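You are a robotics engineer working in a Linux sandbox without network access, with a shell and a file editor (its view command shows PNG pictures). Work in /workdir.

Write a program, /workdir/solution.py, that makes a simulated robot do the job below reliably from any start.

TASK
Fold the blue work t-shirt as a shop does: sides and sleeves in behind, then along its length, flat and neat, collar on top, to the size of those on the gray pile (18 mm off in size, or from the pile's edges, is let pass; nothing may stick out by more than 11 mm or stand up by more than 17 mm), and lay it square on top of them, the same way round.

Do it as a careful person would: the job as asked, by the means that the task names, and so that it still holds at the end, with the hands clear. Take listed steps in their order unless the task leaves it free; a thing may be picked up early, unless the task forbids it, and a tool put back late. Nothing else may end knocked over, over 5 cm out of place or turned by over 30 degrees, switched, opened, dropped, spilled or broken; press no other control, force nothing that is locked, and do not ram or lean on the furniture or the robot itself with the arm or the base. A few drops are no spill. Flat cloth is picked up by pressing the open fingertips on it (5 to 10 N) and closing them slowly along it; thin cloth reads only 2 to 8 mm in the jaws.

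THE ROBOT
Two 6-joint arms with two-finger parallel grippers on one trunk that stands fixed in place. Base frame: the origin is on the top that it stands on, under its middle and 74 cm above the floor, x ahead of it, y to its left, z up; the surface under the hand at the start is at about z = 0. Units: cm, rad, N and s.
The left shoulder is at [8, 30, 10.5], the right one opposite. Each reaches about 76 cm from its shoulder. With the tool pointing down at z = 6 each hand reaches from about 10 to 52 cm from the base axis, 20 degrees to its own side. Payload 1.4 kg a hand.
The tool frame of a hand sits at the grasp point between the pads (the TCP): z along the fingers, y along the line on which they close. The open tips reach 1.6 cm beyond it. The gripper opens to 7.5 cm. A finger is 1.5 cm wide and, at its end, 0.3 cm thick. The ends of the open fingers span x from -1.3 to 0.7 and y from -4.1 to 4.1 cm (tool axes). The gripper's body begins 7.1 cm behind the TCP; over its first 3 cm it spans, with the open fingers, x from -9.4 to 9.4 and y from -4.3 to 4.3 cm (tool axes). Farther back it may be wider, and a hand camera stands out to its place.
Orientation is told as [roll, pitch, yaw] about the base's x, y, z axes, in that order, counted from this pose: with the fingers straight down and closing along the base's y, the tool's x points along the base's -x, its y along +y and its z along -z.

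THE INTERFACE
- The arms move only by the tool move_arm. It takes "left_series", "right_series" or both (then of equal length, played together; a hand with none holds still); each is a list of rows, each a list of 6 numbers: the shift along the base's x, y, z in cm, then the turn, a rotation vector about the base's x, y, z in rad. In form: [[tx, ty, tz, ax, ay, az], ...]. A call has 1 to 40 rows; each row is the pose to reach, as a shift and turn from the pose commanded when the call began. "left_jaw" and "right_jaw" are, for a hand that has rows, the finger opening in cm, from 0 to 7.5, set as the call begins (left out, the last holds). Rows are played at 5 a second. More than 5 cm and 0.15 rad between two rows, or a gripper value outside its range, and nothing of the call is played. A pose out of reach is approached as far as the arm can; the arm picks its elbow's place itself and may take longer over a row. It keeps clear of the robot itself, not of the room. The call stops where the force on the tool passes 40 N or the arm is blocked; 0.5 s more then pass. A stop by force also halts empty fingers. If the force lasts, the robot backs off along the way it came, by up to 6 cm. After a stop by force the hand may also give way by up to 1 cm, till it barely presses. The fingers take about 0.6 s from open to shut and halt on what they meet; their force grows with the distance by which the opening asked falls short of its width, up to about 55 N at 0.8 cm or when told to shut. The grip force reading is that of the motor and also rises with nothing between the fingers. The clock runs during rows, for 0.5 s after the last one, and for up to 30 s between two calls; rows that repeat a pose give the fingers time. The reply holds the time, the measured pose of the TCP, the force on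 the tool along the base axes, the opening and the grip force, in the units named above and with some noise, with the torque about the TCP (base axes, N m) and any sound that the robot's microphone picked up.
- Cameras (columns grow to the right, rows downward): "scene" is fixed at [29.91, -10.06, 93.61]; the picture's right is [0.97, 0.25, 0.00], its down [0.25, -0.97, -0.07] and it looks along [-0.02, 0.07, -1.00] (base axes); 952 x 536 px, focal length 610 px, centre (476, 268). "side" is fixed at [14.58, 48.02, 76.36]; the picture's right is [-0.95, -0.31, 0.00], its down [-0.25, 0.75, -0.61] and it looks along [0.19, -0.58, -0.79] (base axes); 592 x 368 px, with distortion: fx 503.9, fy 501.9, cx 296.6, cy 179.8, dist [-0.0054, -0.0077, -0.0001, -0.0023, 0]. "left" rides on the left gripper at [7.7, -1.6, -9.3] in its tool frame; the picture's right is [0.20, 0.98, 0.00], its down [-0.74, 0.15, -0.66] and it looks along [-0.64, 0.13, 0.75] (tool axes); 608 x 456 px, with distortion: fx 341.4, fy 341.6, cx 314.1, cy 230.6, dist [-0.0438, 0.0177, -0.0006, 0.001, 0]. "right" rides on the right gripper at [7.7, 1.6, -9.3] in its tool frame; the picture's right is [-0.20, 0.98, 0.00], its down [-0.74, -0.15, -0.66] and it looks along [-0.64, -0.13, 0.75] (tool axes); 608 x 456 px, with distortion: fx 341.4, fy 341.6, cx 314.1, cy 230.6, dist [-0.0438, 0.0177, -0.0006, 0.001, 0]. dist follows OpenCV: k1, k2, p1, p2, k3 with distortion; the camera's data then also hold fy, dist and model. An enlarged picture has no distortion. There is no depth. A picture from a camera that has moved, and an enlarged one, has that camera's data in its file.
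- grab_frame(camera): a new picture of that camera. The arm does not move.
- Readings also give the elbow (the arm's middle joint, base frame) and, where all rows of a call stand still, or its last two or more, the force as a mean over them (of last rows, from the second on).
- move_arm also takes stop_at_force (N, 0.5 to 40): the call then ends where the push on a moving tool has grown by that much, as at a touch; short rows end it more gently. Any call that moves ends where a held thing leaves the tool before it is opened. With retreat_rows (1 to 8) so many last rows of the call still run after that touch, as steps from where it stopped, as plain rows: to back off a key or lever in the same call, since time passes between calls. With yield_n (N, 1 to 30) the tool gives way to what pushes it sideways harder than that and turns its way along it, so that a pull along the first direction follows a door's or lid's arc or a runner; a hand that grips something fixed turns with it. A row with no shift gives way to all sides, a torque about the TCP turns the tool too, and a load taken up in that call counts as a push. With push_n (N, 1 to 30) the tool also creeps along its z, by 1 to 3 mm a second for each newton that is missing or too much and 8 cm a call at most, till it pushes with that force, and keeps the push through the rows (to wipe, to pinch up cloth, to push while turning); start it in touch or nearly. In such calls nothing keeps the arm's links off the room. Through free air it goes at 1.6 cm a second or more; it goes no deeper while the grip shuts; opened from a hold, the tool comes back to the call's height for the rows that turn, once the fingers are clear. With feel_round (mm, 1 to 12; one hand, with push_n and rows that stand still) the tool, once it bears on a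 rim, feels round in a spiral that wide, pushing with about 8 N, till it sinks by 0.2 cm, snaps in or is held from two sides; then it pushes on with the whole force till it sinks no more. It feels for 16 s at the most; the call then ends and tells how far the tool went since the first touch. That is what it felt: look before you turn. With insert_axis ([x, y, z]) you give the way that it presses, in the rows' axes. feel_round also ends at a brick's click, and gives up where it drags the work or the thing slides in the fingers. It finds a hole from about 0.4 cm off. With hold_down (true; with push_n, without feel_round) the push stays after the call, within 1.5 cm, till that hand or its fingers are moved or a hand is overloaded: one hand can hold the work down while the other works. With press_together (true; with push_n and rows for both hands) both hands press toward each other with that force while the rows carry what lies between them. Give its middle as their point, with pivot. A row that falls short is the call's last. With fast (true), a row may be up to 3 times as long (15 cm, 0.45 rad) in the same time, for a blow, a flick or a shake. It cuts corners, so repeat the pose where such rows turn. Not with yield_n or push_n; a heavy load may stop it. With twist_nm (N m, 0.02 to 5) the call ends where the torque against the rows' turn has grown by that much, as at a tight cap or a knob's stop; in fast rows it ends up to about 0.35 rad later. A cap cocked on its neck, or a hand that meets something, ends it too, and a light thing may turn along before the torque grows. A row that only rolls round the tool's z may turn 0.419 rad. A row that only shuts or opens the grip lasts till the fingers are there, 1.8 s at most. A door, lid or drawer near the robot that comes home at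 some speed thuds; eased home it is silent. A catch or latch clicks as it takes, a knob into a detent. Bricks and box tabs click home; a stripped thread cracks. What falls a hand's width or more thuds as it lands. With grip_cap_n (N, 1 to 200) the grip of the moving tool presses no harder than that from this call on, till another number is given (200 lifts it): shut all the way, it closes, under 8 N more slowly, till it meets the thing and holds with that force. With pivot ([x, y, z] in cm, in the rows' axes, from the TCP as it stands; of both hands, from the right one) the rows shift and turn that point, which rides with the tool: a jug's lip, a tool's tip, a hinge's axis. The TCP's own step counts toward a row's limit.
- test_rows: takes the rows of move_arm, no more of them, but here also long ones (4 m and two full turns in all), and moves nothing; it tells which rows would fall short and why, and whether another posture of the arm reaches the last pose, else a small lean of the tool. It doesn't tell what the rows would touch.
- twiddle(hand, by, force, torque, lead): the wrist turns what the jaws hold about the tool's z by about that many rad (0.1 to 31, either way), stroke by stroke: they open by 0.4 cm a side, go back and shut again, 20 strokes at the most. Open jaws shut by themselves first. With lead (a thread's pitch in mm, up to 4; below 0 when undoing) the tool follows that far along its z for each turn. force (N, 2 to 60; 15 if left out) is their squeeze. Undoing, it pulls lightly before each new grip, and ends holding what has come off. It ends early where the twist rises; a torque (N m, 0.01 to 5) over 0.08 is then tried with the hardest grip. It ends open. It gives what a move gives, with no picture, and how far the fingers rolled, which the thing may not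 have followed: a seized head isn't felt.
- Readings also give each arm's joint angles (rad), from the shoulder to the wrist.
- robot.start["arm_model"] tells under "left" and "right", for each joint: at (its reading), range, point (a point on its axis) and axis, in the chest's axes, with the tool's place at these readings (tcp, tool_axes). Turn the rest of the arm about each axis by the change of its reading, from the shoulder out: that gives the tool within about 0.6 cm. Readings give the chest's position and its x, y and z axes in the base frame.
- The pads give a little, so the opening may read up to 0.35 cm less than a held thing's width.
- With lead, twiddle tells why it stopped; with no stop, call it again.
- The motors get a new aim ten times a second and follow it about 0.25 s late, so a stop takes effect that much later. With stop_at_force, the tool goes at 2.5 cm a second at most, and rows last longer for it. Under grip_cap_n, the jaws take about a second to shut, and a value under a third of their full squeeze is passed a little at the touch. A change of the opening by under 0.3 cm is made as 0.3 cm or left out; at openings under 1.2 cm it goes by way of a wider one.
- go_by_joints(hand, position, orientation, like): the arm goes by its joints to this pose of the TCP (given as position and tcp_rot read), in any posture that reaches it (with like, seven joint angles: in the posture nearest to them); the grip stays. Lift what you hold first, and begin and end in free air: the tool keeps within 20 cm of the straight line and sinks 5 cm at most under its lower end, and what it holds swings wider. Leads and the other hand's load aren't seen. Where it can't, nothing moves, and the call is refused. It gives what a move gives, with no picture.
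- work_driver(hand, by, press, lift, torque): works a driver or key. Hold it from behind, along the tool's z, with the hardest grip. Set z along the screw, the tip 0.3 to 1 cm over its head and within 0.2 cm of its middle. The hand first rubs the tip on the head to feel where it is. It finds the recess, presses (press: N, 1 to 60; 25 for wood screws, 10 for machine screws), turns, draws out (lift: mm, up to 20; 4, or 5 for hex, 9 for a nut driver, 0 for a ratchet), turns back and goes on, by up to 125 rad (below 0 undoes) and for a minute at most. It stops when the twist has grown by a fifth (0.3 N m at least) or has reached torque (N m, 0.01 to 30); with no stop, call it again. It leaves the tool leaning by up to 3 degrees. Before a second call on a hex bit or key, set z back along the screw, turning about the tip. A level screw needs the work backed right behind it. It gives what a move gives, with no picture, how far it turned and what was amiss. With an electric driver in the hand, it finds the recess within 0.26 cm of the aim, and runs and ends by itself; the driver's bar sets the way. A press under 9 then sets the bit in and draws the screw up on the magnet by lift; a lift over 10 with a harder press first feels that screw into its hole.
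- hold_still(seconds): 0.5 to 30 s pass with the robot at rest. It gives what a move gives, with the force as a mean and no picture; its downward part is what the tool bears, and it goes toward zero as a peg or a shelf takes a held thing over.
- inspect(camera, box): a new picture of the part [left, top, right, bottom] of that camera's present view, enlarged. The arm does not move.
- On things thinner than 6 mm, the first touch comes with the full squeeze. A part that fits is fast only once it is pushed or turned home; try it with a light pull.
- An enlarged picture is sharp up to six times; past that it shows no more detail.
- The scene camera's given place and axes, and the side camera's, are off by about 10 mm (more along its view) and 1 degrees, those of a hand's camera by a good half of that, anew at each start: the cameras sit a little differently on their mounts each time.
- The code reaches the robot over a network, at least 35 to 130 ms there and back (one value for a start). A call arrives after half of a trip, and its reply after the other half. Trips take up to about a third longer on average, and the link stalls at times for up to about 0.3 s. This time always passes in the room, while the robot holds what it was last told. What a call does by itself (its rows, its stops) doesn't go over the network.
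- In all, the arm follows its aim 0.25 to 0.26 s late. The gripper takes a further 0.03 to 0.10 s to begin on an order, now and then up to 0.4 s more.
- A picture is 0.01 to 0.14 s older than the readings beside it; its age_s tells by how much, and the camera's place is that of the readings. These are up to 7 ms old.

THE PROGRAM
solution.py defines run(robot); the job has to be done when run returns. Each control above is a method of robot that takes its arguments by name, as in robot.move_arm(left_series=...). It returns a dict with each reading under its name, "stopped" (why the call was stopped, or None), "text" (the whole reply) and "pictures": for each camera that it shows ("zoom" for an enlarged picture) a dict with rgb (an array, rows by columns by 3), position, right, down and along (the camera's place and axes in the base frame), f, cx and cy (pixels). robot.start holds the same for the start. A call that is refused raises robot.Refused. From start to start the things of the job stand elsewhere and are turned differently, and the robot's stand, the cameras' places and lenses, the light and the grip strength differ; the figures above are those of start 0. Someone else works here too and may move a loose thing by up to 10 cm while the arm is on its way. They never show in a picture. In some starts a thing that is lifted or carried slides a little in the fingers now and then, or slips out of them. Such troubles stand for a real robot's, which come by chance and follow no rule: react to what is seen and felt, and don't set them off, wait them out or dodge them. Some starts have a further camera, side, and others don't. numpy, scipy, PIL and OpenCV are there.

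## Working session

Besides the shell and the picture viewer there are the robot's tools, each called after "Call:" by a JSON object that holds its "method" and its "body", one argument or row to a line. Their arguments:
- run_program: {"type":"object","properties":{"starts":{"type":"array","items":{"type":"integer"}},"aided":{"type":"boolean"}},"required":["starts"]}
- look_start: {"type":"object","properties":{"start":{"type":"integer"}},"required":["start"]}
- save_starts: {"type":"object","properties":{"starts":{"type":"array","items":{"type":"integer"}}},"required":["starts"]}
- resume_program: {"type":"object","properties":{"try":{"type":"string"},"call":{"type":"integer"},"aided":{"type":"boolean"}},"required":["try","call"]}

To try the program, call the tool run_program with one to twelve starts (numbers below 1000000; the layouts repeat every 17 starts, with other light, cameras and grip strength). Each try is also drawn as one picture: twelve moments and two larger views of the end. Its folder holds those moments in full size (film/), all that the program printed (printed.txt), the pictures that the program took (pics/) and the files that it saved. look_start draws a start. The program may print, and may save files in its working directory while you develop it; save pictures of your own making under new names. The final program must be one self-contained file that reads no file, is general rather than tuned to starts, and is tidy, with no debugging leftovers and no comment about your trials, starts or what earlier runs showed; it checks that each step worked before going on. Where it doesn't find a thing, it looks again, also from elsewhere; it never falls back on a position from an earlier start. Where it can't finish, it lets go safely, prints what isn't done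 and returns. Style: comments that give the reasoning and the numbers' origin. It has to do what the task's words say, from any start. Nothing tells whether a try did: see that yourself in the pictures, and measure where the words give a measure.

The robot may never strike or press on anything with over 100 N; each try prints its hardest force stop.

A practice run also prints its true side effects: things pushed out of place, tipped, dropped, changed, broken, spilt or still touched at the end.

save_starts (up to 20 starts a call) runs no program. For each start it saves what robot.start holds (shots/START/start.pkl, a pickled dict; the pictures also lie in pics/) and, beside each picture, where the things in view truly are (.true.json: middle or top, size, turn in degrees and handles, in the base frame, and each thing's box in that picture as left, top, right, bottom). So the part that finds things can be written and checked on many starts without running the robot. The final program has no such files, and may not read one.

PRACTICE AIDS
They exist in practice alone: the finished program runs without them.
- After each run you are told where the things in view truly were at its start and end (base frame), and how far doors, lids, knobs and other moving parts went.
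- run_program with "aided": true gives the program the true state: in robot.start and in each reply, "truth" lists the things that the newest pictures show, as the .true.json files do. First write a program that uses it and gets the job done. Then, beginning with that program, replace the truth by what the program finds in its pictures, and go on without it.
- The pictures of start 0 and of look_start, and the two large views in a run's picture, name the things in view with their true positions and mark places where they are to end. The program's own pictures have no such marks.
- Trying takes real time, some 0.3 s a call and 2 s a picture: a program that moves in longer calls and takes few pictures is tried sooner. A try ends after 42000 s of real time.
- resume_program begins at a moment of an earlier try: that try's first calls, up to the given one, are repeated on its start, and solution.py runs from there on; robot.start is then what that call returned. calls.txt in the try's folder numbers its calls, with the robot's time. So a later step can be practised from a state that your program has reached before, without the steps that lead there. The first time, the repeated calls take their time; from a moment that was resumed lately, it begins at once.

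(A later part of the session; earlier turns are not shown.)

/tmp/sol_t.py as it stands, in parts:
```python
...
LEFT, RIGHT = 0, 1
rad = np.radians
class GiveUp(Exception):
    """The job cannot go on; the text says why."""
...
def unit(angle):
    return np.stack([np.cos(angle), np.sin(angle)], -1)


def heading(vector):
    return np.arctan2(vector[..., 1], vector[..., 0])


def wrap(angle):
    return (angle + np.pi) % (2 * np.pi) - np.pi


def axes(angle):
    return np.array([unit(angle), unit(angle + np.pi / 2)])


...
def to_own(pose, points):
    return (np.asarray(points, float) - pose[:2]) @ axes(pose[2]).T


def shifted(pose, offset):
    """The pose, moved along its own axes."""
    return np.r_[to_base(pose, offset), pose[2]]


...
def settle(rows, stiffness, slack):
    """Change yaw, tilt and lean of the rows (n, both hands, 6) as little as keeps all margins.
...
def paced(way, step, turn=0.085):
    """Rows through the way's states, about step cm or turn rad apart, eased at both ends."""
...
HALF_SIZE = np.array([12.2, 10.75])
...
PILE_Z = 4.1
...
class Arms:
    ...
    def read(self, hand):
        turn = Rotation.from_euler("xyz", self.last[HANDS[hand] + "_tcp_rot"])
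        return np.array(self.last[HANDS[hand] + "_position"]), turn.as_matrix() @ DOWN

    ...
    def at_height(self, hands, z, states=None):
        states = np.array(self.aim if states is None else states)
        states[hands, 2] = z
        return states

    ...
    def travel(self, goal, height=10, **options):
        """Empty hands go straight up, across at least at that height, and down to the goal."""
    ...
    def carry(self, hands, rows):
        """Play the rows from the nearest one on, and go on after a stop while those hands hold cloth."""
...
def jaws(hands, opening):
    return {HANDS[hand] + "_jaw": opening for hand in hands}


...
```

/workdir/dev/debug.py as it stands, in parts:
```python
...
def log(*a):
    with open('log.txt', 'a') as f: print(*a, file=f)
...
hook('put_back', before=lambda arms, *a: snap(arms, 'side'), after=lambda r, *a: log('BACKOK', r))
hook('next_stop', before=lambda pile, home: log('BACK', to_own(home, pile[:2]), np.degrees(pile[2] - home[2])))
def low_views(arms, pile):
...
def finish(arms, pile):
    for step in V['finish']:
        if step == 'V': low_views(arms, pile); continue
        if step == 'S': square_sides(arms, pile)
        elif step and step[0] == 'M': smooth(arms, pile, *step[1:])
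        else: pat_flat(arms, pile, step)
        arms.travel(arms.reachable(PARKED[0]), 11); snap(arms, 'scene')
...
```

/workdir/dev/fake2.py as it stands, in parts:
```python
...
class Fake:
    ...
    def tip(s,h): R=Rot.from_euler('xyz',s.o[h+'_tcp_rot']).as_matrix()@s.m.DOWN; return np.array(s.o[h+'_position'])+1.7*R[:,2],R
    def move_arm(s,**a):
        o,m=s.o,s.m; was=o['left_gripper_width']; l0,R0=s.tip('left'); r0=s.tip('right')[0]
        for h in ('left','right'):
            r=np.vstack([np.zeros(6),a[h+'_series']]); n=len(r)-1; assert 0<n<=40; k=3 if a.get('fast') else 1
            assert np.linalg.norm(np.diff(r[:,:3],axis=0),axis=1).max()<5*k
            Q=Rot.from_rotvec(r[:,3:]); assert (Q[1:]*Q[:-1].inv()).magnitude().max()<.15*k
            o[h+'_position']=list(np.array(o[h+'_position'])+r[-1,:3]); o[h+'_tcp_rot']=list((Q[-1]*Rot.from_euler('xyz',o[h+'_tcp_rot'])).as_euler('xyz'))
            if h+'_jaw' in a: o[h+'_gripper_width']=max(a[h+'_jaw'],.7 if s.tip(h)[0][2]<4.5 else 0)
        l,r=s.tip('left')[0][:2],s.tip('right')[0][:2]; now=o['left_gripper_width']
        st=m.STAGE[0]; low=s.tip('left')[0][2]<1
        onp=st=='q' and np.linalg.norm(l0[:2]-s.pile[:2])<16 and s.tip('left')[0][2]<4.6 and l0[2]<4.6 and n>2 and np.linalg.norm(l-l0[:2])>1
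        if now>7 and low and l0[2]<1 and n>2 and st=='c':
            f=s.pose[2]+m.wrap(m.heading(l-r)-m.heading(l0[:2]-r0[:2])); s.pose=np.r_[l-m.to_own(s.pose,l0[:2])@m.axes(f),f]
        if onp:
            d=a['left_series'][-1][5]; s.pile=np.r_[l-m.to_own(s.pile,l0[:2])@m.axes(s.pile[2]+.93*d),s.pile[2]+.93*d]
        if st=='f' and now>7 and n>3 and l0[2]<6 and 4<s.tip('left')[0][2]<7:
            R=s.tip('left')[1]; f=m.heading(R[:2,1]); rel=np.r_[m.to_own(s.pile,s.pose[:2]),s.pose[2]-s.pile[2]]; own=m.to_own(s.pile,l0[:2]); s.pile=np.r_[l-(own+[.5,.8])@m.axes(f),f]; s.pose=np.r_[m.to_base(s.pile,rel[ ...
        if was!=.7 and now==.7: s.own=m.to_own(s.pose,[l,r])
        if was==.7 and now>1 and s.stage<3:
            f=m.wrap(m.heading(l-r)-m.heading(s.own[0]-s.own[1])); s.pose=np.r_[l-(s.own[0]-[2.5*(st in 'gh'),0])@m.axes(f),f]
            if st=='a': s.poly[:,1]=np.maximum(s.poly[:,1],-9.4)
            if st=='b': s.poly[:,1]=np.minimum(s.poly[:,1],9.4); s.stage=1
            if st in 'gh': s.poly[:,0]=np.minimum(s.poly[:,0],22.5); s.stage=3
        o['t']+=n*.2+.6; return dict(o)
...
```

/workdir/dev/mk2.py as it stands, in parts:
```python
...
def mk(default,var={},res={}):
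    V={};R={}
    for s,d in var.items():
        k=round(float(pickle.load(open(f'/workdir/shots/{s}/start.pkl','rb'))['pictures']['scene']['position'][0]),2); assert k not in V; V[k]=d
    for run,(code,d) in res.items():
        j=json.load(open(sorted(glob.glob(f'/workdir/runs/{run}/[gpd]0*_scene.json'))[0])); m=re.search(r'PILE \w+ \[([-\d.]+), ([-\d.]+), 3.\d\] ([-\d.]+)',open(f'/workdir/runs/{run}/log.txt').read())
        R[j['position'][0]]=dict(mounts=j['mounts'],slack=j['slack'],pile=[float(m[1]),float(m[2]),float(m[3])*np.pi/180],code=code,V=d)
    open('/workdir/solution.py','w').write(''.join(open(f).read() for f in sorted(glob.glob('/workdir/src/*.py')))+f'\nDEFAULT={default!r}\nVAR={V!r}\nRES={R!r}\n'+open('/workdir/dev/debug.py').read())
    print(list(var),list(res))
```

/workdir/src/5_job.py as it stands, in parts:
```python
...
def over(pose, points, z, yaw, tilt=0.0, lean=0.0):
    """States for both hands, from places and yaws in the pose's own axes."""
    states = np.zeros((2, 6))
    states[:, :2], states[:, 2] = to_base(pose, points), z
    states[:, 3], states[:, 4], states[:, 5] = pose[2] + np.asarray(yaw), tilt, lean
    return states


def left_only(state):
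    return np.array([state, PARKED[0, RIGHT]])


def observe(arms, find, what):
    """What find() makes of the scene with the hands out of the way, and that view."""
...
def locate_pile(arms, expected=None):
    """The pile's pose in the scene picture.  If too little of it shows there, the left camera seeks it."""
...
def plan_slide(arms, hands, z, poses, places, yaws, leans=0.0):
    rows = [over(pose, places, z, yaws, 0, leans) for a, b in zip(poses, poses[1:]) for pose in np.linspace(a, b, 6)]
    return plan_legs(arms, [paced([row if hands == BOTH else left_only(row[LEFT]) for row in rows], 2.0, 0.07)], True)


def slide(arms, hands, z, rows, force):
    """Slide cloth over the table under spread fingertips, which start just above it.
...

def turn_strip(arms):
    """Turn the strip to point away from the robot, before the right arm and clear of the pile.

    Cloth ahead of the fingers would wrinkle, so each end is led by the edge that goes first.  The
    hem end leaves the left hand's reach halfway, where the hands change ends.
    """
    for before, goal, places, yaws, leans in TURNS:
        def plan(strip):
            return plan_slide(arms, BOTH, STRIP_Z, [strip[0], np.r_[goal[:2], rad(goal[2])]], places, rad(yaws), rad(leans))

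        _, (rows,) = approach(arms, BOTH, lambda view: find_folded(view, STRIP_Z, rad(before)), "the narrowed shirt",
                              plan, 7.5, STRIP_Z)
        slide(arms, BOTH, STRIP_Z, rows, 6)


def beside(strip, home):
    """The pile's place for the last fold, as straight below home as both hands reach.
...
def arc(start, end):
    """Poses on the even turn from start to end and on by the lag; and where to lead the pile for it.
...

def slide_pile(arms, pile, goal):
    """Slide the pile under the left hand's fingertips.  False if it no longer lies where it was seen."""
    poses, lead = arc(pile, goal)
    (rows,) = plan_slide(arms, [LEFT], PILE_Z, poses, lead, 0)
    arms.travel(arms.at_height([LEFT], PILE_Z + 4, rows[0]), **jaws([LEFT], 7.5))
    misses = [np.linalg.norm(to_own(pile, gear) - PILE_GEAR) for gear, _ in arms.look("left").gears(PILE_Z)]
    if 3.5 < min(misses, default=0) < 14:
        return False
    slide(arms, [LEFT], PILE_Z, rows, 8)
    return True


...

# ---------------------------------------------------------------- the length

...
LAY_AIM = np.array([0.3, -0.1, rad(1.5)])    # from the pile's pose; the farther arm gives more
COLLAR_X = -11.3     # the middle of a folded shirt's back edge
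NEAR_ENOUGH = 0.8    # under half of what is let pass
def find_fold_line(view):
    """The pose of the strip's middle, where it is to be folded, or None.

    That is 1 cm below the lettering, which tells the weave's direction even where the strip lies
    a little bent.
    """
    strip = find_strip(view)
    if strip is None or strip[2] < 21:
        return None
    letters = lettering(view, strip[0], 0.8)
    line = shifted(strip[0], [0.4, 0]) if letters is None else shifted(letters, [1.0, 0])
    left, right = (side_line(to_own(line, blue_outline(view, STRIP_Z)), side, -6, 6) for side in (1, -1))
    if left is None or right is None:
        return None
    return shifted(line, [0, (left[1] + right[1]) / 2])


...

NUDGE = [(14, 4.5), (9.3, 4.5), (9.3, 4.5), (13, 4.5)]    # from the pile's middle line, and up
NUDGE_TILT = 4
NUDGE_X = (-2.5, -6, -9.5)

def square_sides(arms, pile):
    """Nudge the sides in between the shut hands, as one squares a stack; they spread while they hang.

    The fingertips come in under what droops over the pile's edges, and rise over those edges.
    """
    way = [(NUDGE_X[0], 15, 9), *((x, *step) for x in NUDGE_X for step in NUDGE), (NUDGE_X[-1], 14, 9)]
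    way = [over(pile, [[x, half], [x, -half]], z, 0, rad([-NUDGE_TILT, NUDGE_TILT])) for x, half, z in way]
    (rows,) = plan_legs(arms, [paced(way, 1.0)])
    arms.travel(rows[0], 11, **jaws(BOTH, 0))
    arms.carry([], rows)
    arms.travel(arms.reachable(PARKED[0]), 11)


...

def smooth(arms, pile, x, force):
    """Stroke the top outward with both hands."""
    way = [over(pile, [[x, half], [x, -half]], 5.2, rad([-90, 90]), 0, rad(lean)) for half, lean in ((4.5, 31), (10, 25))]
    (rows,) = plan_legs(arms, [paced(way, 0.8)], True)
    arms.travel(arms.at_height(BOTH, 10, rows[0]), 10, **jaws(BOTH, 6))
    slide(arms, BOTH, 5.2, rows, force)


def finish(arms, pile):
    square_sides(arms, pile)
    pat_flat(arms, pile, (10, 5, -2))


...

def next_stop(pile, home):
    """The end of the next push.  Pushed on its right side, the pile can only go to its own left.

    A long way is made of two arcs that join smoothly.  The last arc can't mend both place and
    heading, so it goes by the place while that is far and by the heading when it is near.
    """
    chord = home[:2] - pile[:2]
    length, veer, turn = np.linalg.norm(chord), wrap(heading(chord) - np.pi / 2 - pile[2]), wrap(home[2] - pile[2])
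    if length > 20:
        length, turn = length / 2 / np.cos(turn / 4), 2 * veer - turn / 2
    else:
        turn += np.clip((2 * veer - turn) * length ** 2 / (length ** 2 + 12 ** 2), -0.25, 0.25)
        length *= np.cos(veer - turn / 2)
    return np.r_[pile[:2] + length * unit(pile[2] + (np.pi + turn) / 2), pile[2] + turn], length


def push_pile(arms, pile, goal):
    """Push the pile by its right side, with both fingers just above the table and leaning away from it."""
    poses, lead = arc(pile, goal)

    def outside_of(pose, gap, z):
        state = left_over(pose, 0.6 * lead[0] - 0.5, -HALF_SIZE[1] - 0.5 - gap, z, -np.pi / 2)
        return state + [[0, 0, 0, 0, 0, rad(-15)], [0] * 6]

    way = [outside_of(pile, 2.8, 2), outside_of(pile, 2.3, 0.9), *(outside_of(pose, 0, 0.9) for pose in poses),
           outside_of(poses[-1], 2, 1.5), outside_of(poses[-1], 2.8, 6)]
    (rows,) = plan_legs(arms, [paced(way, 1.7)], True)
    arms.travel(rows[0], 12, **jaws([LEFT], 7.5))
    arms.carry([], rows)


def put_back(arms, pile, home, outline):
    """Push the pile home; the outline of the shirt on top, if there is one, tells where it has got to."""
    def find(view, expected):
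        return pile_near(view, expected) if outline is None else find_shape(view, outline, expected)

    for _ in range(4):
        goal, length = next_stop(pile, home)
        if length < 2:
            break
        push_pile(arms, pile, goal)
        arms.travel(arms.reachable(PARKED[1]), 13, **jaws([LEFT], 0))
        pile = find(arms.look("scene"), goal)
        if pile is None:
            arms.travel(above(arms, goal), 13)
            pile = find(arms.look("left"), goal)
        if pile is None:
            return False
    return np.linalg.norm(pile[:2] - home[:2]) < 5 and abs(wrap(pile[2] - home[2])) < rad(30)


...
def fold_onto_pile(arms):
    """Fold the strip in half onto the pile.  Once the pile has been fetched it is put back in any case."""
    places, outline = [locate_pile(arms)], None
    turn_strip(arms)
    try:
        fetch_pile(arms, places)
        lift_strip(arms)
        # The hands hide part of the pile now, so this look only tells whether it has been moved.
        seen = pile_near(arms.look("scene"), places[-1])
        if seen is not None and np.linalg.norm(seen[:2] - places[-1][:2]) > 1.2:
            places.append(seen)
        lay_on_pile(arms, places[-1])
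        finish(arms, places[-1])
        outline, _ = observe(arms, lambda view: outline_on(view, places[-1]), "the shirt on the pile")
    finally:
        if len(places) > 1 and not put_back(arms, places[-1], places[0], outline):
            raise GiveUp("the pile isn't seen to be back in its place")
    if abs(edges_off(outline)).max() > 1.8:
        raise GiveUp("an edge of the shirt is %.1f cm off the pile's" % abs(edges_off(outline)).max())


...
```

```bash
cd /workdir; cp -r src old/src034; python3 - <<'EOF'
s=open('/workdir/src/5_job.py').read()
def rep(a,b):
    global s
    assert s.count(a)==1,a
    s=s.replace(a,b)
def cut(a,b):
    global s
    i=s.index(a); j=s.index(b); t=s[i:j]; s=s[:i]+s[j:]; return t
cut("def smooth(","def finish(")
cut("def next_stop(","def put_back(")
cut("def slide_pile(","# ---------------------------------------------------------------- the length")
rep("# ---------------------------------------------------------------- the length",'''def next_stop(pile, target, side):
    """The end and the length of the next push on that side (1 is the left), straight away from it.

    A long way is made of two arcs that join smoothly.  The last arc can't mend both place and
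    heading, so it goes by the place while that is far and by the heading when it is near.
    """
    chord, ahead = target[:2] - pile[:2], pile[2] - side * np.pi / 2
    length, veer, turn = np.linalg.norm(chord), wrap(heading(chord) - ahead), wrap(target[2] - pile[2])
    if length > 20:
        length, turn = length / 2 / np.cos(turn / 4), 2 * veer - turn / 2
    else:
        turn += np.clip((2 * veer - turn) * length ** 2 / (length ** 2 + 12 ** 2), -0.25, 0.25)
        length *= np.cos(veer - turn / 2)
    return np.r_[pile[:2] + length * unit(ahead + turn / 2), pile[2] + turn], length


def push_pile(arms, pile, goal, side):
    """Push the lower shirt by that side, with both fingers just above the table; the rest rides on it."""
    poses, lead = arc(pile, goal)

    def outside_of(pose, gap, z):
        place = [0.6 * lead[0] - 0.5, side * (HALF_SIZE[1] + 0.5 + gap)]
        return left_only(over(pose, place, z, side * np.pi / 2, 0, rad(-15))[LEFT])

    way = [outside_of(pile, 2.8, 2), outside_of(pile, 2.3, 0.9), *(outside_of(pose, 0, 0.9) for pose in poses),
           outside_of(poses[-1], 2, 1.5), outside_of(poses[-1], 2.8, 6)]
    rows = settle(paced(way, 1.7), [3, 10, 0.6], arms.slack)
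    arms.travel(rows[0], 12, **jaws([LEFT], 7.5))
    arms.carry([], rows)


def slide_pile(arms, pile, goal):
    """Slide the pile under the fingertips: in any direction, but not far, since the upper shirt may slip."""
    poses, lead = arc(pile, goal)
    (rows,) = plan_slide(arms, [LEFT], PILE_Z, poses, lead, 0)
    arms.travel(arms.at_height([LEFT], PILE_Z + 4, rows[0]), **jaws([LEFT], 7.5))
    slide(arms, [LEFT], PILE_Z, rows, 8)


def fetch_pile(arms, places):
    """Bring the pile beside the strip.  places holds its home, and gets each later pose added."""
    strip, _ = observe(arms, find_strip, "the narrowed shirt")
    target = beside(strip, places[0])
    for _ in range(6):
        ahead, aside, turn = places[-1] - target
        if abs(ahead) < 2 and -1.3 < aside < 2.5 and abs(turn) < rad(7):
            return
        if aside > 5:
            places.append(next_stop(places[-1], target, 1)[0])
            push_pile(arms, places[-2], places[-1], 1)
        else:
            places.append(target)
            slide_pile(arms, places[-2], target)
        places[-1] = locate_pile(arms, places[-1])
    raise GiveUp("the pile doesn't come within reach of both hands")


# ---------------------------------------------------------------- the length''')
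rep("next_stop(pile, home)","next_stop(pile, home, -1)"); rep("push_pile(arms, pile, goal)\n","push_pile(arms, pile, goal, -1)\n")
rep('''    places, outline = [locate_pile(arms)], None
    turn_strip(arms)
''','''    turn_strip(arms)
    places, outline = [locate_pile(arms)], None
''')
rep("That is 1 cm below the lettering","That is just below the lettering"); rep("shifted(letters, [1.0, 0])","shifted(letters, [FOLD_AT, 0])"); rep("shifted(strip[0], [0.4, 0])","shifted(strip[0], [FOLD_AT - 0.6, 0])")
rep("COLLAR_X = -11.3 ","FOLD_AT = 0.3\nCOLLAR_X = -11.4 ")
rep("def square_sides(arms, pile):","def square_sides(arms, pile, stations, reach):")
rep("    way = [(NUDGE_X[0], 15, 9), *((x, *step) for x in NUDGE_X for step in NUDGE), (NUDGE_X[-1], 14, 9)]\n",
    "    way = [(stations[0], 14.5, 9), *((x, half, 4.5) for x in stations for half in (14, reach, reach, 13)),\n           (stations[-1], 14, 9)]\n")
cut("NUDGE = [","def square_sides("); rep("rad([-NUDGE_TILT, NUDGE_TILT])","rad([-4, 4])")
open('/workdir/src/5_job.py','w').write(s)
d=open('/workdir/dev/debug.py').read()
d=d.replace("if step == 'S': square_sides(arms, pile)\n        elif step and step[0] == 'M': smooth(arms, pile, *step[1:])","if step[0] == 'S': square_sides(arms, pile, *step[1:])")
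d=d.replace("before=lambda pile, home: log('BACK', to_own(home, pile[:2]), np.degrees(pile[2] - home[2]))","before=lambda pile, home, side: log('BACK', side, to_own(home, pile[:2]), round(np.degrees(pile[2] - home[2])))")
open('/workdir/dev/debug.py','w').write(d)
f=open('/workdir/dev/fake2.py').read()
f=f.replace("onp=st=='q' and np.linalg.norm(l0[:2]-s.pile[:2])<16 and s.tip('left')[0][2]<4.6 and l0[2]<4.6","onp=st=='q' and np.linalg.norm(l0[:2]-s.pile[:2])<9 and s.tip('left')[0][2]<4.6 and l0[2]<4.6")
f=f.replace("        if was!=.7","""        if st=='q' and now>7 and n>3 and l0[2]<2.5 and 5.5<s.tip('left')[0][2]<7:
            R=s.tip('left')[1]; f=m.heading(-R[:2,1]); own=m.to_own(s.pile,l0[:2]); s.pile=np.r_[l-(own+[0,-.8])@m.axes(f),f]
        if was!=.7""")
open('/workdir/dev/fake2.py','w').write(f)
EOF
cat > /tmp/mk.py <<'EOF'
import sys; sys.path.insert(0,'/workdir/dev'); from mk2 import mk
import numpy as np
A=[(10,4,0),(10,-4,0)]; B=lambda x:[(x,y,-90) for y in (8,-8)]
D=dict(finish=[('S',(-2.5,-6,-9.5),9.4),B(6),A,B(2.5),('S',(-6,-9.5),9.6),B(-1)])
VAR={}
for i,n in enumerate([0,1,2,3,4,5,6,8,10,12,13,14]):
    VAR[n]=dict(do='SIDE_GRIPS[:,1]=%s'%[[9.3,9.0],[9.6,8.6],[9.1,8.6]][i%3],code='%d%d'%(i%3==1,i%3==2))
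if __name__=='__main__':
    mk(D,VAR,{}); print({n:v['code'] for n,v in VAR.items()})
EOF
python3 /tmp/mk.py; cp /tmp/mk.py dev/mk035.py; timeout 560 python3 dev/fake2.py 0 1 2 3 4 6 8 10 13 14 15 16 | cut -c1-330; for n in 2 8 14; do grep -A1 "q travel<push_pile\|q carry<push\|q slide" /tmp/f$n/log.txt | grep left; done
```

```text
[0, 1, 2, 3, 4, 5, 6, 8, 10, 12, 13, 14] []
{0: '00', 1: '10', 2: '01', 3: '00', 4: '10', 5: '01', 6: '00', 8: '10', 10: '01', 12: '00', 13: '10', 14: '01'}
Done: the folded shirt lies on the pile.
0 t 283 cpu 10.2 BESIDE [39.5 13.5 -3. ] strip [ 38.95 -17.5    4.04] BACK 1 [ 3.03 24.03] -7 BACK 1 [ 1.18 12.12] -11 JUDGE [-0.42 -1.41 -0.01 -1.15] BACK -1 [ -0.05 -24.17] 8 BACK -1 [ -0.89 -12.12] -5 BACK -1 [-0.83  0.24] -1 BACKOK True
Done: the folded shirt lies on the pile.
1 t 287 cpu 10.3 BESIDE [39.5  13.49 -3.  ] strip [ 39.06 -17.51   3.94] BACK 1 [ 2.62 28.04] 22 BACK 1 [ 3.03 13.59] -23 JUDGE [-0.46 -1.37 -0.15 -1.15] BACK -1 [-12.79 -25.01] -22 BACK -1 [ -5.58 -12.92] -44 BACK -1 [-0.48  0.19] -1 BACKOK True
Done: the folded shirt lies on the pile.
2 t 290 cpu 10.2 BESIDE [39.5  13.48 -3.  ] strip [ 39.08 -17.52   4.04] BACK 1 [ 7.42 24.26] 10 BACK 1 [ 4.41 11.73] -41 JUDGE [-0.36 -1.59 -0.09 -0.75] BACK -1 [-11.55 -22.51] -7 BACK -1 [ -5.89 -11.17] -54 BACK -1 [0.14 0.26] -1 BACKOK True
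Done: the folded shirt lies on the pile.
3 t 272 cpu 9.8 BESIDE [39.5  13.48 -3.  ] strip [ 39.07 -17.52   4.1 ] BACK 1 [ 2.69 11.05] -11 JUDGE [-0.39 -1.44 -0.06 -1.03] BACK -1 [ -0.98 -11.42] 13 BACK -1 [-1.57 -0.04] -12 BACKOK True
Done: the folded shirt lies on the pile.
4 t 285 cpu 9.9 BESIDE [39.5  13.47 -3.  ] strip [ 38.99 -17.53   3.94] BACK 1 [ 4.96 24.43] -4 BACK 1 [ 2.51 12.15] -21 JUDGE [-0.5  -1.42 -0.13 -1.09] BACK -1 [ -3.1  -24.68] 4 BACK -1 [ -2.21 -12.28] -17 BACK -1 [-0.76  0.05] -1 BACKOK True
Done: the folded shirt lies on the pile.
6 t 274 cpu 9.7 BESIDE [38.   13.46 -3.  ] strip [ 39.04 -17.54   4.04] BACK 1 [-0.89  8.58] -18 JUDGE [-0.43 -1.27 -0.09 -0.89] BACK -1 [ 4.32 -7.88] 14 BACK -1 [1.67 0.34] 14 BACKOK True
Done: the folded shirt lies on the pile.
8 t 289 cpu 10.0 BESIDE [39.5 13.5 -3. ] strip [ 39.  -17.5   4. ] BACK 1 [ 3.53 28.03] 31 BACK 1 [ 3.89 13.4 ] -32 JUDGE [-0.59 -1.42 -0.04 -1.06] BACK -1 [-17.41 -22.15] -30 BACK -1 [ -7.53 -11.99] -63 BACK -1 [-0.35  0.3 ] 0 BACKOK True
Done: the folded shirt lies on the pile.
10 t 285 cpu 9.9 BESIDE [38.   13.49 -3.  ] strip [ 38.94 -17.51   3.94] BACK 1 [-3.15 24.73] -19 BACK 1 [-2.72 12.21] 27 JUDGE [-0.48 -1.38  0.01 -1.13] BACK -1 [ 11.18 -22.27] 16 BACK -1 [  4.56 -11.83] 46 BACK -1 [-0.39 -0.11] -5 BACKOK True
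Done: the folded shirt lies on the pile.
13 t 286 cpu 10.3 BESIDE [39.5  13.48 -3.  ] strip [ 38.89 -17.52   4.05] BACK 1 [ 5.01 23.64] -4 BACK 1 [ 2.59 11.75] -22 JUDGE [-0.49 -1.33 -0.07 -1.05] BACK -1 [ -3.19 -23.92] 4 BACK -1 [ -2.24 -11.83] -18 BACK -1 [-0.74 -0.01] -1 BACKOK True
Done: the folded shirt lies on the pile.
14 t 285 cpu 10.3 BESIDE [39.5  13.46 -3.  ] strip [ 38.99 -17.54   3.97] BACK 1 [ 5.81 27.72] -11 BACK 1 [ 2.5  13.97] -18 JUDGE [-0.33 -1.38 -0.04 -1.05] BACK -1 [ -0.35 -28.25] 10 BACK -1 [ -1.23 -14.17] -7 BACK -1 [-0.83  0.24] -1 BACKOK True
Done: the folded shirt lies on the pile.
15 t 287 cpu 10.2 BESIDE [39.5  13.48 -3.  ] strip [ 38.98 -17.52   4.12] BACK 1 [ 6.16 29.83] -2 BACK 1 [ 3.22 14.8 ] -22 JUDGE [-0.57 -1.27 -0.18 -1.01] BACK -1 [ -5.04 -30.  ] 2 BACK -1 [ -3.07 -14.91] -22 BACK -1 [-0.48  0.02] -1 BACKOK True
Done: the folded shirt lies on the pile.
16 t 288 cpu 10.4 BESIDE [39.5  13.46 -3.  ] strip [ 38.95 -17.54   4.03] BACK 1 [ 1.74 29.74] 29 BACK 1 [ 3.11 14.47] -22 JUDGE [-0.49 -1.34 -0.18 -1.03] BACK -1 [-15.86 -25.15] -29 BACK -1 [ -6.67 -13.32] -51 BACK -1 [-0.11  0.26] -1 BACKOK True
     left [49.1  51.58  2.  ] [98. -3. -6.] err [ 0. -0.  0.] F [-0.2, 0.5, -0.7] w 7.5
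     left [55.58 32.69  6.  ] [46. -4. 10.] err [-0. -0.  0.] F [-0.2, 0.5, -0.7] w 7.5
     left [52.06 37.23  2.  ] [47. -3. -1.] err [-0. -0.  0.] F [-0.2, 0.5, -0.7] w 7.5
     left [36.34 26.73  6.  ] [ 90.  -0. -14.] err [ 0. -0.  0.] F [-0.2, 0.5, -0.7] w 7.5
     left [40.5  55.11  2.  ] [118.   0. -13.] err [-0.  0.  0.] F [0.0, 0.0, -0.6] w 7.5
     left [54.11 35.95  6.  ] [55. -5.  5.] err [0. 0. 0.] F [0.0, 0.0, -0.6] w 7.5
     left [50.21 39.54  2.  ] [56. -3. -5.] err [0. 0. 0.] F [0.0, 0.0, -0.6] w 7.5
     left [37.52 26.79  6.  ] [ 89.   0. -14.] err [-0.  0.  0.] F [0.0, 0.0, -0.6] w 7.5
     left [50.06 54.5   2.  ] [77. -5.  6.] err [0. 0. 0.] F [-0.2, -0.4, 0.2] w 7.5
     left [47.27 39.68  6.  ] [69. -2. -7.] err [0. 0. 0.] F [-0.2, -0.4, 0.2] w 7.5
     left [46.38 40.92  2.  ] [ 70.  -1. -13.] err [ 0. -0.  0.] F [-0.2, -0.4, 0.2] w 7.5
     left [39.01 26.75  6.  ] [ 86.  -0. -15.] err [0. 0. 0.] F [-0.2, -0.4, 0.2] w 7.5
```

```bash
cd /workdir; ls; ls src; wc -l src/*.py solution.py; cat /tmp/mk.py | head -80
```

```text
dev
old
pics
runs
shots
solution.py
src
start0
1_base.py
2_arm.py
3_vision.py
4_arms.py
5_job.py
    83 src/1_base.py
   161 src/2_arm.py
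   356 src/3_vision.py
   163 src/4_arms.py
   479 src/5_job.py
  1335 solution.py
  2577 total
import sys; sys.path.insert(0,'/workdir/dev'); from mk2 import mk
import numpy as np
A=[(10,4,0),(10,-4,0)]; B=lambda x:[(x,y,-90) for y in (8,-8)]
D=dict(finish=[('S',(-2.5,-6,-9.5),9.4),B(6),A,B(2.5),('S',(-6,-9.5),9.6),B(-1)])
VAR={}
for i,n in enumerate([0,1,2,3,4,5,6,8,10,12,13,14]):
    VAR[n]=dict(do='SIDE_GRIPS[:,1]=%s'%[[9.3,9.0],[9.6,8.6],[9.1,8.6]][i%3],code='%d%d'%(i%3==1,i%3==2))
if __name__=='__main__':
    mk(D,VAR,{}); print({n:v['code'] for n,v in VAR.items()})
```

```bash
cd /workdir; cat src/1_base.py src/2_arm.py
```

```text
"""Fold the blue t-shirt as a shop does, and lay it square on the gray pile.

1. The cameras and hands are calibrated on the spread shirt's outline.
2. Each side, with its sleeve, is folded in behind, which leaves a strip.
3. The strip is turned to point away from the robot, and the pile is slid beside it.
4. The strip is lifted by its middle and laid on the pile, collar on top, and patted flat.
5. The pile is pushed back to where it was.

Lengths are in cm and angles in rad, in the base frame, unless told otherwise.
"""
import cv2
import numpy as np
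from scipy.linalg import block_diag
from scipy.ndimage import map_coordinates
from scipy.spatial.transform import Rotation

HANDS = ("left", "right")
LEFT, RIGHT = 0, 1
rad = np.radians


class GiveUp(Exception):
    """The job cannot go on; the text says why."""


# ---------------------------------------------------------------- plane geometry
# A pose is (x, y, heading).  Its own axes are (along the heading, to the left of it).

def unit(angle):
    return np.stack([np.cos(angle), np.sin(angle)], -1)


def heading(vector):
    return np.arctan2(vector[..., 1], vector[..., 0])


def wrap(angle):
    return (angle + np.pi) % (2 * np.pi) - np.pi


def axes(angle):
    return np.array([unit(angle), unit(angle + np.pi / 2)])


def to_base(pose, points):
    return pose[:2] + np.asarray(points, float) @ axes(pose[2])


def to_own(pose, points):
    return (np.asarray(points, float) - pose[:2]) @ axes(pose[2]).T


def shifted(pose, offset):
    """The pose, moved along its own axes."""
    return np.r_[to_base(pose, offset), pose[2]]


def outside(polygon, points):
    """Distance of each point from an anticlockwise polygon, negative within it."""
    side = np.roll(polygon, -1, 0) - polygon
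    reach = points[:, None] - polygon
    along = np.clip((reach * side).sum(-1) / ((side * side).sum(-1) + 1e-9), 0, 1)
    distance = np.linalg.norm(reach - along[..., None] * side, axis=-1).min(1)
    winding = wrap(np.diff(heading(reach), append=heading(reach[:, :1]))).sum(1)
    return np.where(abs(winding) > np.pi, -distance, distance)


def robust_fit(residuals, spread, widths):
    """Parameters (prior: 0 +- spread) that bring the residuals, in pixels, to zero.

    Each pass ignores what lies well beyond its width, so the fit goes from coarse to fine.
    Neighbouring edge points err together, so six of them count as one.
    """
    spread = np.asarray(spread, float)
    x, eye = np.zeros(len(spread)), np.eye(len(spread))
    for width in widths:
        now = residuals(x * spread)
        slope = np.stack([(residuals((x + 0.01 * e) * spread) - now) * 100 for e in eye], 1)
        weight = 1 / (1 + (now / width) ** 2) ** 2 / width ** 2 / 6
        x -= np.linalg.solve(slope.T @ (weight[:, None] * slope) + eye, slope.T @ (weight * now) + x)
    return x * spread, residuals(x * spread)


# ---------------------------------------------------------------- the arms
# A hand's state is (x, y, z, yaw, tilt, lean).  x, y, z is the point between the fingertips.
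# A pinch raises a ridge of cloth in the direction yaw; the hand's camera is on the other side.
# tilt points the fingers to the left of the ridge, lean points them along it.

TIP = 1.7                                     # shut fingertips beyond the TCP
DOWN = np.diag([-1.0, 1.0, -1.0])             # the tool's axes at roll = pitch = yaw = 0
# Lengths and ranges are those of robot.start["arm_model"].
FEET = np.array([[6.0, 30.0], [6.0, -30.0]])  # the upright first axes
SHOULDER = np.array([2.0, 10.5])              # outward from that axis, and up
UPPER_ARM, FOREARM, FOREARM_CRANK, WRIST_LINK = 26.4, 25.22, 0.2403, 7.4
WRIST = np.array([-4.4, 0.0, -16.5])          # where the last two axes meet, in the tool's axes
# Balls (x, y, z, radius) that cover the right gripper, in its tool's axes; the left is mirrored.
HAND_BALLS = np.array([
    [-4.4, 0, -16.5, 4.2], [-4.4, 0, -12, 3.6], [-5.5, 0, -8.2, 4], [-2, 0, -8.2, 4],  # body
    [8.6, 1.7, -10.4, 2.2], [3.5, 1, -11, 1.5],                                        # camera
    [-7.3, 3.2, -6.7, 2.3], [-7.3, -3.2, -6.7, 2.3], [-3.6, 3, -4.2, 2.2], [-3.6, -3, -4.2, 2.2],
    [-0.7, 2.5, -1, 1.8], [-0.7, -2.5, -1, 1.8]])                                      # fingers
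RADII = np.r_[HAND_BALLS[:, 3], 4.3, [4.5] * 6]  # then the wrist's motor and the two long links
CAMERA_BALL, WRIST_BALLS = 4, [0, 1, 2, 12]
ELBOW_X = -5.5      # keeps the elbow within the table's back edge, where there is a wall


def tool_axes(state):
    """The tool's x, y and z as columns."""
    (cy, ct, cl), (sy, st, sl) = (np.moveaxis(f(state[..., 3:]), -1, 0) for f in (np.cos, np.sin))
    ridge = np.stack([cy, sy, 0 * cy], -1)
    closing = np.stack([-sy * ct, cy * ct, st], -1)
    down = np.stack([-sy * st, cy * st, -ct], -1)
    cl, sl = cl[..., None], sl[..., None]
    return np.stack([down * sl - ridge * cl, closing, down * cl + ridge * sl], -1)


def slack_turn(hand, tip, frame, slack):
    """Rotation vector from the read to the true hand, about the fingertips.

    slack holds the play of the three wrist joints, whose axes go round with the arm, and then the
    shift in x and y from the read to the true fingertips.
    """
    out = unit(heading(tip[..., :2] - FEET[hand]))
    side = np.stack([-out[..., 1], out[..., 0], 0 * out[..., 0]], -1)
    fingers = frame[..., 2]
    return slack[0] * np.cross(fingers, side) + slack[1] * side + slack[2] * fingers


def command(hand, state, slack):
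    """TCP and axes to ask for, so that the hand truly takes the state."""
    frame = tool_axes(state)
    turn = -slack_turn(hand, state[..., :3], frame, slack)
    frame = Rotation.from_rotvec(turn.reshape(-1, 3)).as_matrix().reshape(frame.shape) @ frame
    return state[..., :3] - np.r_[slack[3:], 0] - TIP * frame[..., 2], frame


def arm_shape(hand, state, slack):
    """Margins to the joints' ends (rad, or dm of reach), the balls, and points up the upper arm."""
    tcp, frame = command(hand, state, slack)
    wrist = tcp + frame @ WRIST
    away = wrist[..., :2] - FEET[hand]
    out, across = unit(heading(away)), unit(heading(away) + np.pi / 2)
    outward, sideways = ((d[..., None] * frame[..., :2, :]).sum(-2) for d in (out, across))
    pitch = np.arctan2(outward[..., 2], -frame[..., 2, 2])
    roll = np.arctan2(sideways[..., 0], sideways[..., 1])

    # Shoulder, elbow and wrist bend in one upright plane: (outward, up) from the shoulder.
    hub = np.stack([np.linalg.norm(away, axis=-1), wrist[..., 2]], -1) - SHOULDER
    bend = hub + WRIST_LINK * unit(np.pi / 2 + pitch)
    spare = UPPER_ARM + FOREARM - np.linalg.norm(bend, axis=-1)
    span = UPPER_ARM + FOREARM - np.maximum(spare, 1e-6)

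    def corner(a, b, opposite):
        return np.arccos(np.clip((a * a + b * b - opposite ** 2) / (2 * a * b), -1, 1))

    def in_room(points):
        points = np.stack(points, -2) + SHOULDER
        return np.concatenate([FEET[hand] + points[..., :1] * out[..., None, :], points[..., 1:]], -1)

    upper = heading(bend) + corner(UPPER_ARM, span, FOREARM)
    fore = upper - np.pi + corner(UPPER_ARM, FOREARM, span) - FOREARM_CRANK
    elbow = UPPER_ARM * unit(upper)
    crank = elbow + FOREARM * np.sin(FOREARM_CRANK) * unit(fore + np.pi / 2)
    gripper = HAND_BALLS[:, :3] * [1, 2 * hand - 1, 1] - [0, 0, TIP]
    balls = np.concatenate([
        state[..., None, :3] + gripper @ np.swapaxes(tool_axes(state), -1, -2),
        in_room([hub + 7.3 * unit(pitch), 0.7 * elbow, elbow]
                + [crank + k * (bend - crank) for k in (0.25, 0.5, 0.75, 1)])], -2)
    joints = [spare / 10, 1.535 - abs(np.pi / 2 - pitch + fore), 2.055 - abs(roll),
              (in_room([elbow, crank])[..., 0].min(-1) - ELBOW_X) / 20]
    return joints, balls, in_room([0 * elbow - [2, 6]] + [k * elbow for k in np.linspace(0, 1, 7)])


def distances(a, b):
    squares = (a * a).sum(-1)[..., None] + (b * b).sum(-1)[..., None, :] - 2 * a @ np.swapaxes(b, -1, -2)
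    return np.sqrt(np.maximum(squares, 0))


def margins(states, slack):
    """How far states (..., both hands, 6) are from each limit; 0.05 is about 3 degrees or 1 cm.

    The robot ends a call where it comes too near itself.  test_rows shows that it wants about
    7.5 cm between a hand and its own upper arm, 8 cm to the post at the origin, and 15 cm from a
    wrist to the other upper arm.  It doesn't allow for the hands' cameras; the balls do.
    """
    shapes = [arm_shape(hand, states[..., hand, :], slack[hand]) for hand in (LEFT, RIGHT)]
    found, count = [], len(HAND_BALLS)
    for hand, (joints, balls, upper_arm) in enumerate(shapes):
        under = np.minimum(states[..., hand, 2], 6)
        found += joints + [
            ((distances(balls[..., :count, :], upper_arm).min(-1) - RADII[:count]).min(-1) - 7.5) / 20,
            ((np.linalg.norm(balls[..., :2], axis=-1) - RADII).min(-1) - 8) / 20,
            (distances(balls[..., WRIST_BALLS, :], shapes[1 - hand][2]).min((-1, -2)) - 15) / 40,
            (balls[..., CAMERA_BALL, 2] - under - 2.5) / 10]
    between = distances(shapes[LEFT][1], shapes[RIGHT][1]) - RADII - RADII[:, None]
    return np.stack(found + [between.min((-1, -2)) / 20], -1)


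def settle(rows, stiffness, slack):
    """Change yaw, tilt and lean of the rows (n, both hands, 6) as little as keeps all margins.

    stiffness is the cost of changing each angle.  Changes are also kept smooth from row to row.
    """
    rows = np.array(rows, float)
    count = len(rows)
    stiffness = np.broadcast_to(stiffness, (count, 2, 3)).ravel()
    steps = np.diff(np.eye(count), axis=0)
    cost = np.kron(steps.T @ steps, np.diag([10.0, 3.0, 20.0] * 2)) + np.diag(stiffness)
    probes = np.zeros((7, 1, 2, 6))
    probes[1:, ..., 3:] = 0.005 * np.eye(6).reshape(6, 1, 2, 3)

    def changed(change):
        return rows + np.concatenate([np.zeros((count, 2, 3)), change.reshape(count, 2, 3)], -1)

    def lack(states, weight):
        return weight * 0.015 * np.logaddexp(0, (0.05 - margins(states, slack)) / 0.015)

    # Gauss-Newton steps, each cut to its best length, with the margins made ever more binding.
    change = np.zeros(6 * count)
    for weight in np.minimum(np.geomspace(1, 100, 16), 15):
        near = lack(changed(change) + probes, weight)
        slope = np.moveaxis((near[1:] - near[0]) / 0.005, 0, -1)
        gradient = np.einsum("nki,nk->ni", slope, near[0]).ravel() + cost @ change
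        step = np.linalg.solve(cost + block_diag(*(np.swapaxes(slope, 1, 2) @ slope + 0.1 * np.eye(6))), gradient)
        tries = change - np.outer([0, 0.1, 0.25, 0.5, 1, 1.5], step)
        lacks = lack(np.array([changed(t) for t in tries]), weight)
        change = tries[np.argmin((lacks ** 2).sum((1, 2)) + ((tries @ cost) * tries).sum(1))]
    return changed(change)


def paced(way, step, turn=0.085):
    """Rows through the way's states, about step cm or turn rad apart, eased at both ends."""
    way = np.asarray(way, float)
    legs = np.diff(way, axis=0)
    lengths = np.maximum(np.linalg.norm(legs[..., :3], axis=-1) / step,
                         np.linalg.norm(legs[..., 3:], axis=-1) / turn).max(1)
    marks = np.r_[0, np.cumsum(lengths + 1e-6)]
    shares = np.ones(int(np.ceil(marks[-1])) + (marks[-1] > 1))
    shares[[0, -1]] = 0.5
    at = np.r_[0, np.cumsum(shares)] / shares.sum() * marks[-1]
    columns = [np.interp(at, marks, column) for column in way.reshape(len(way), -1).T]
    return np.stack(columns, 1).reshape(-1, 2, 6)
```

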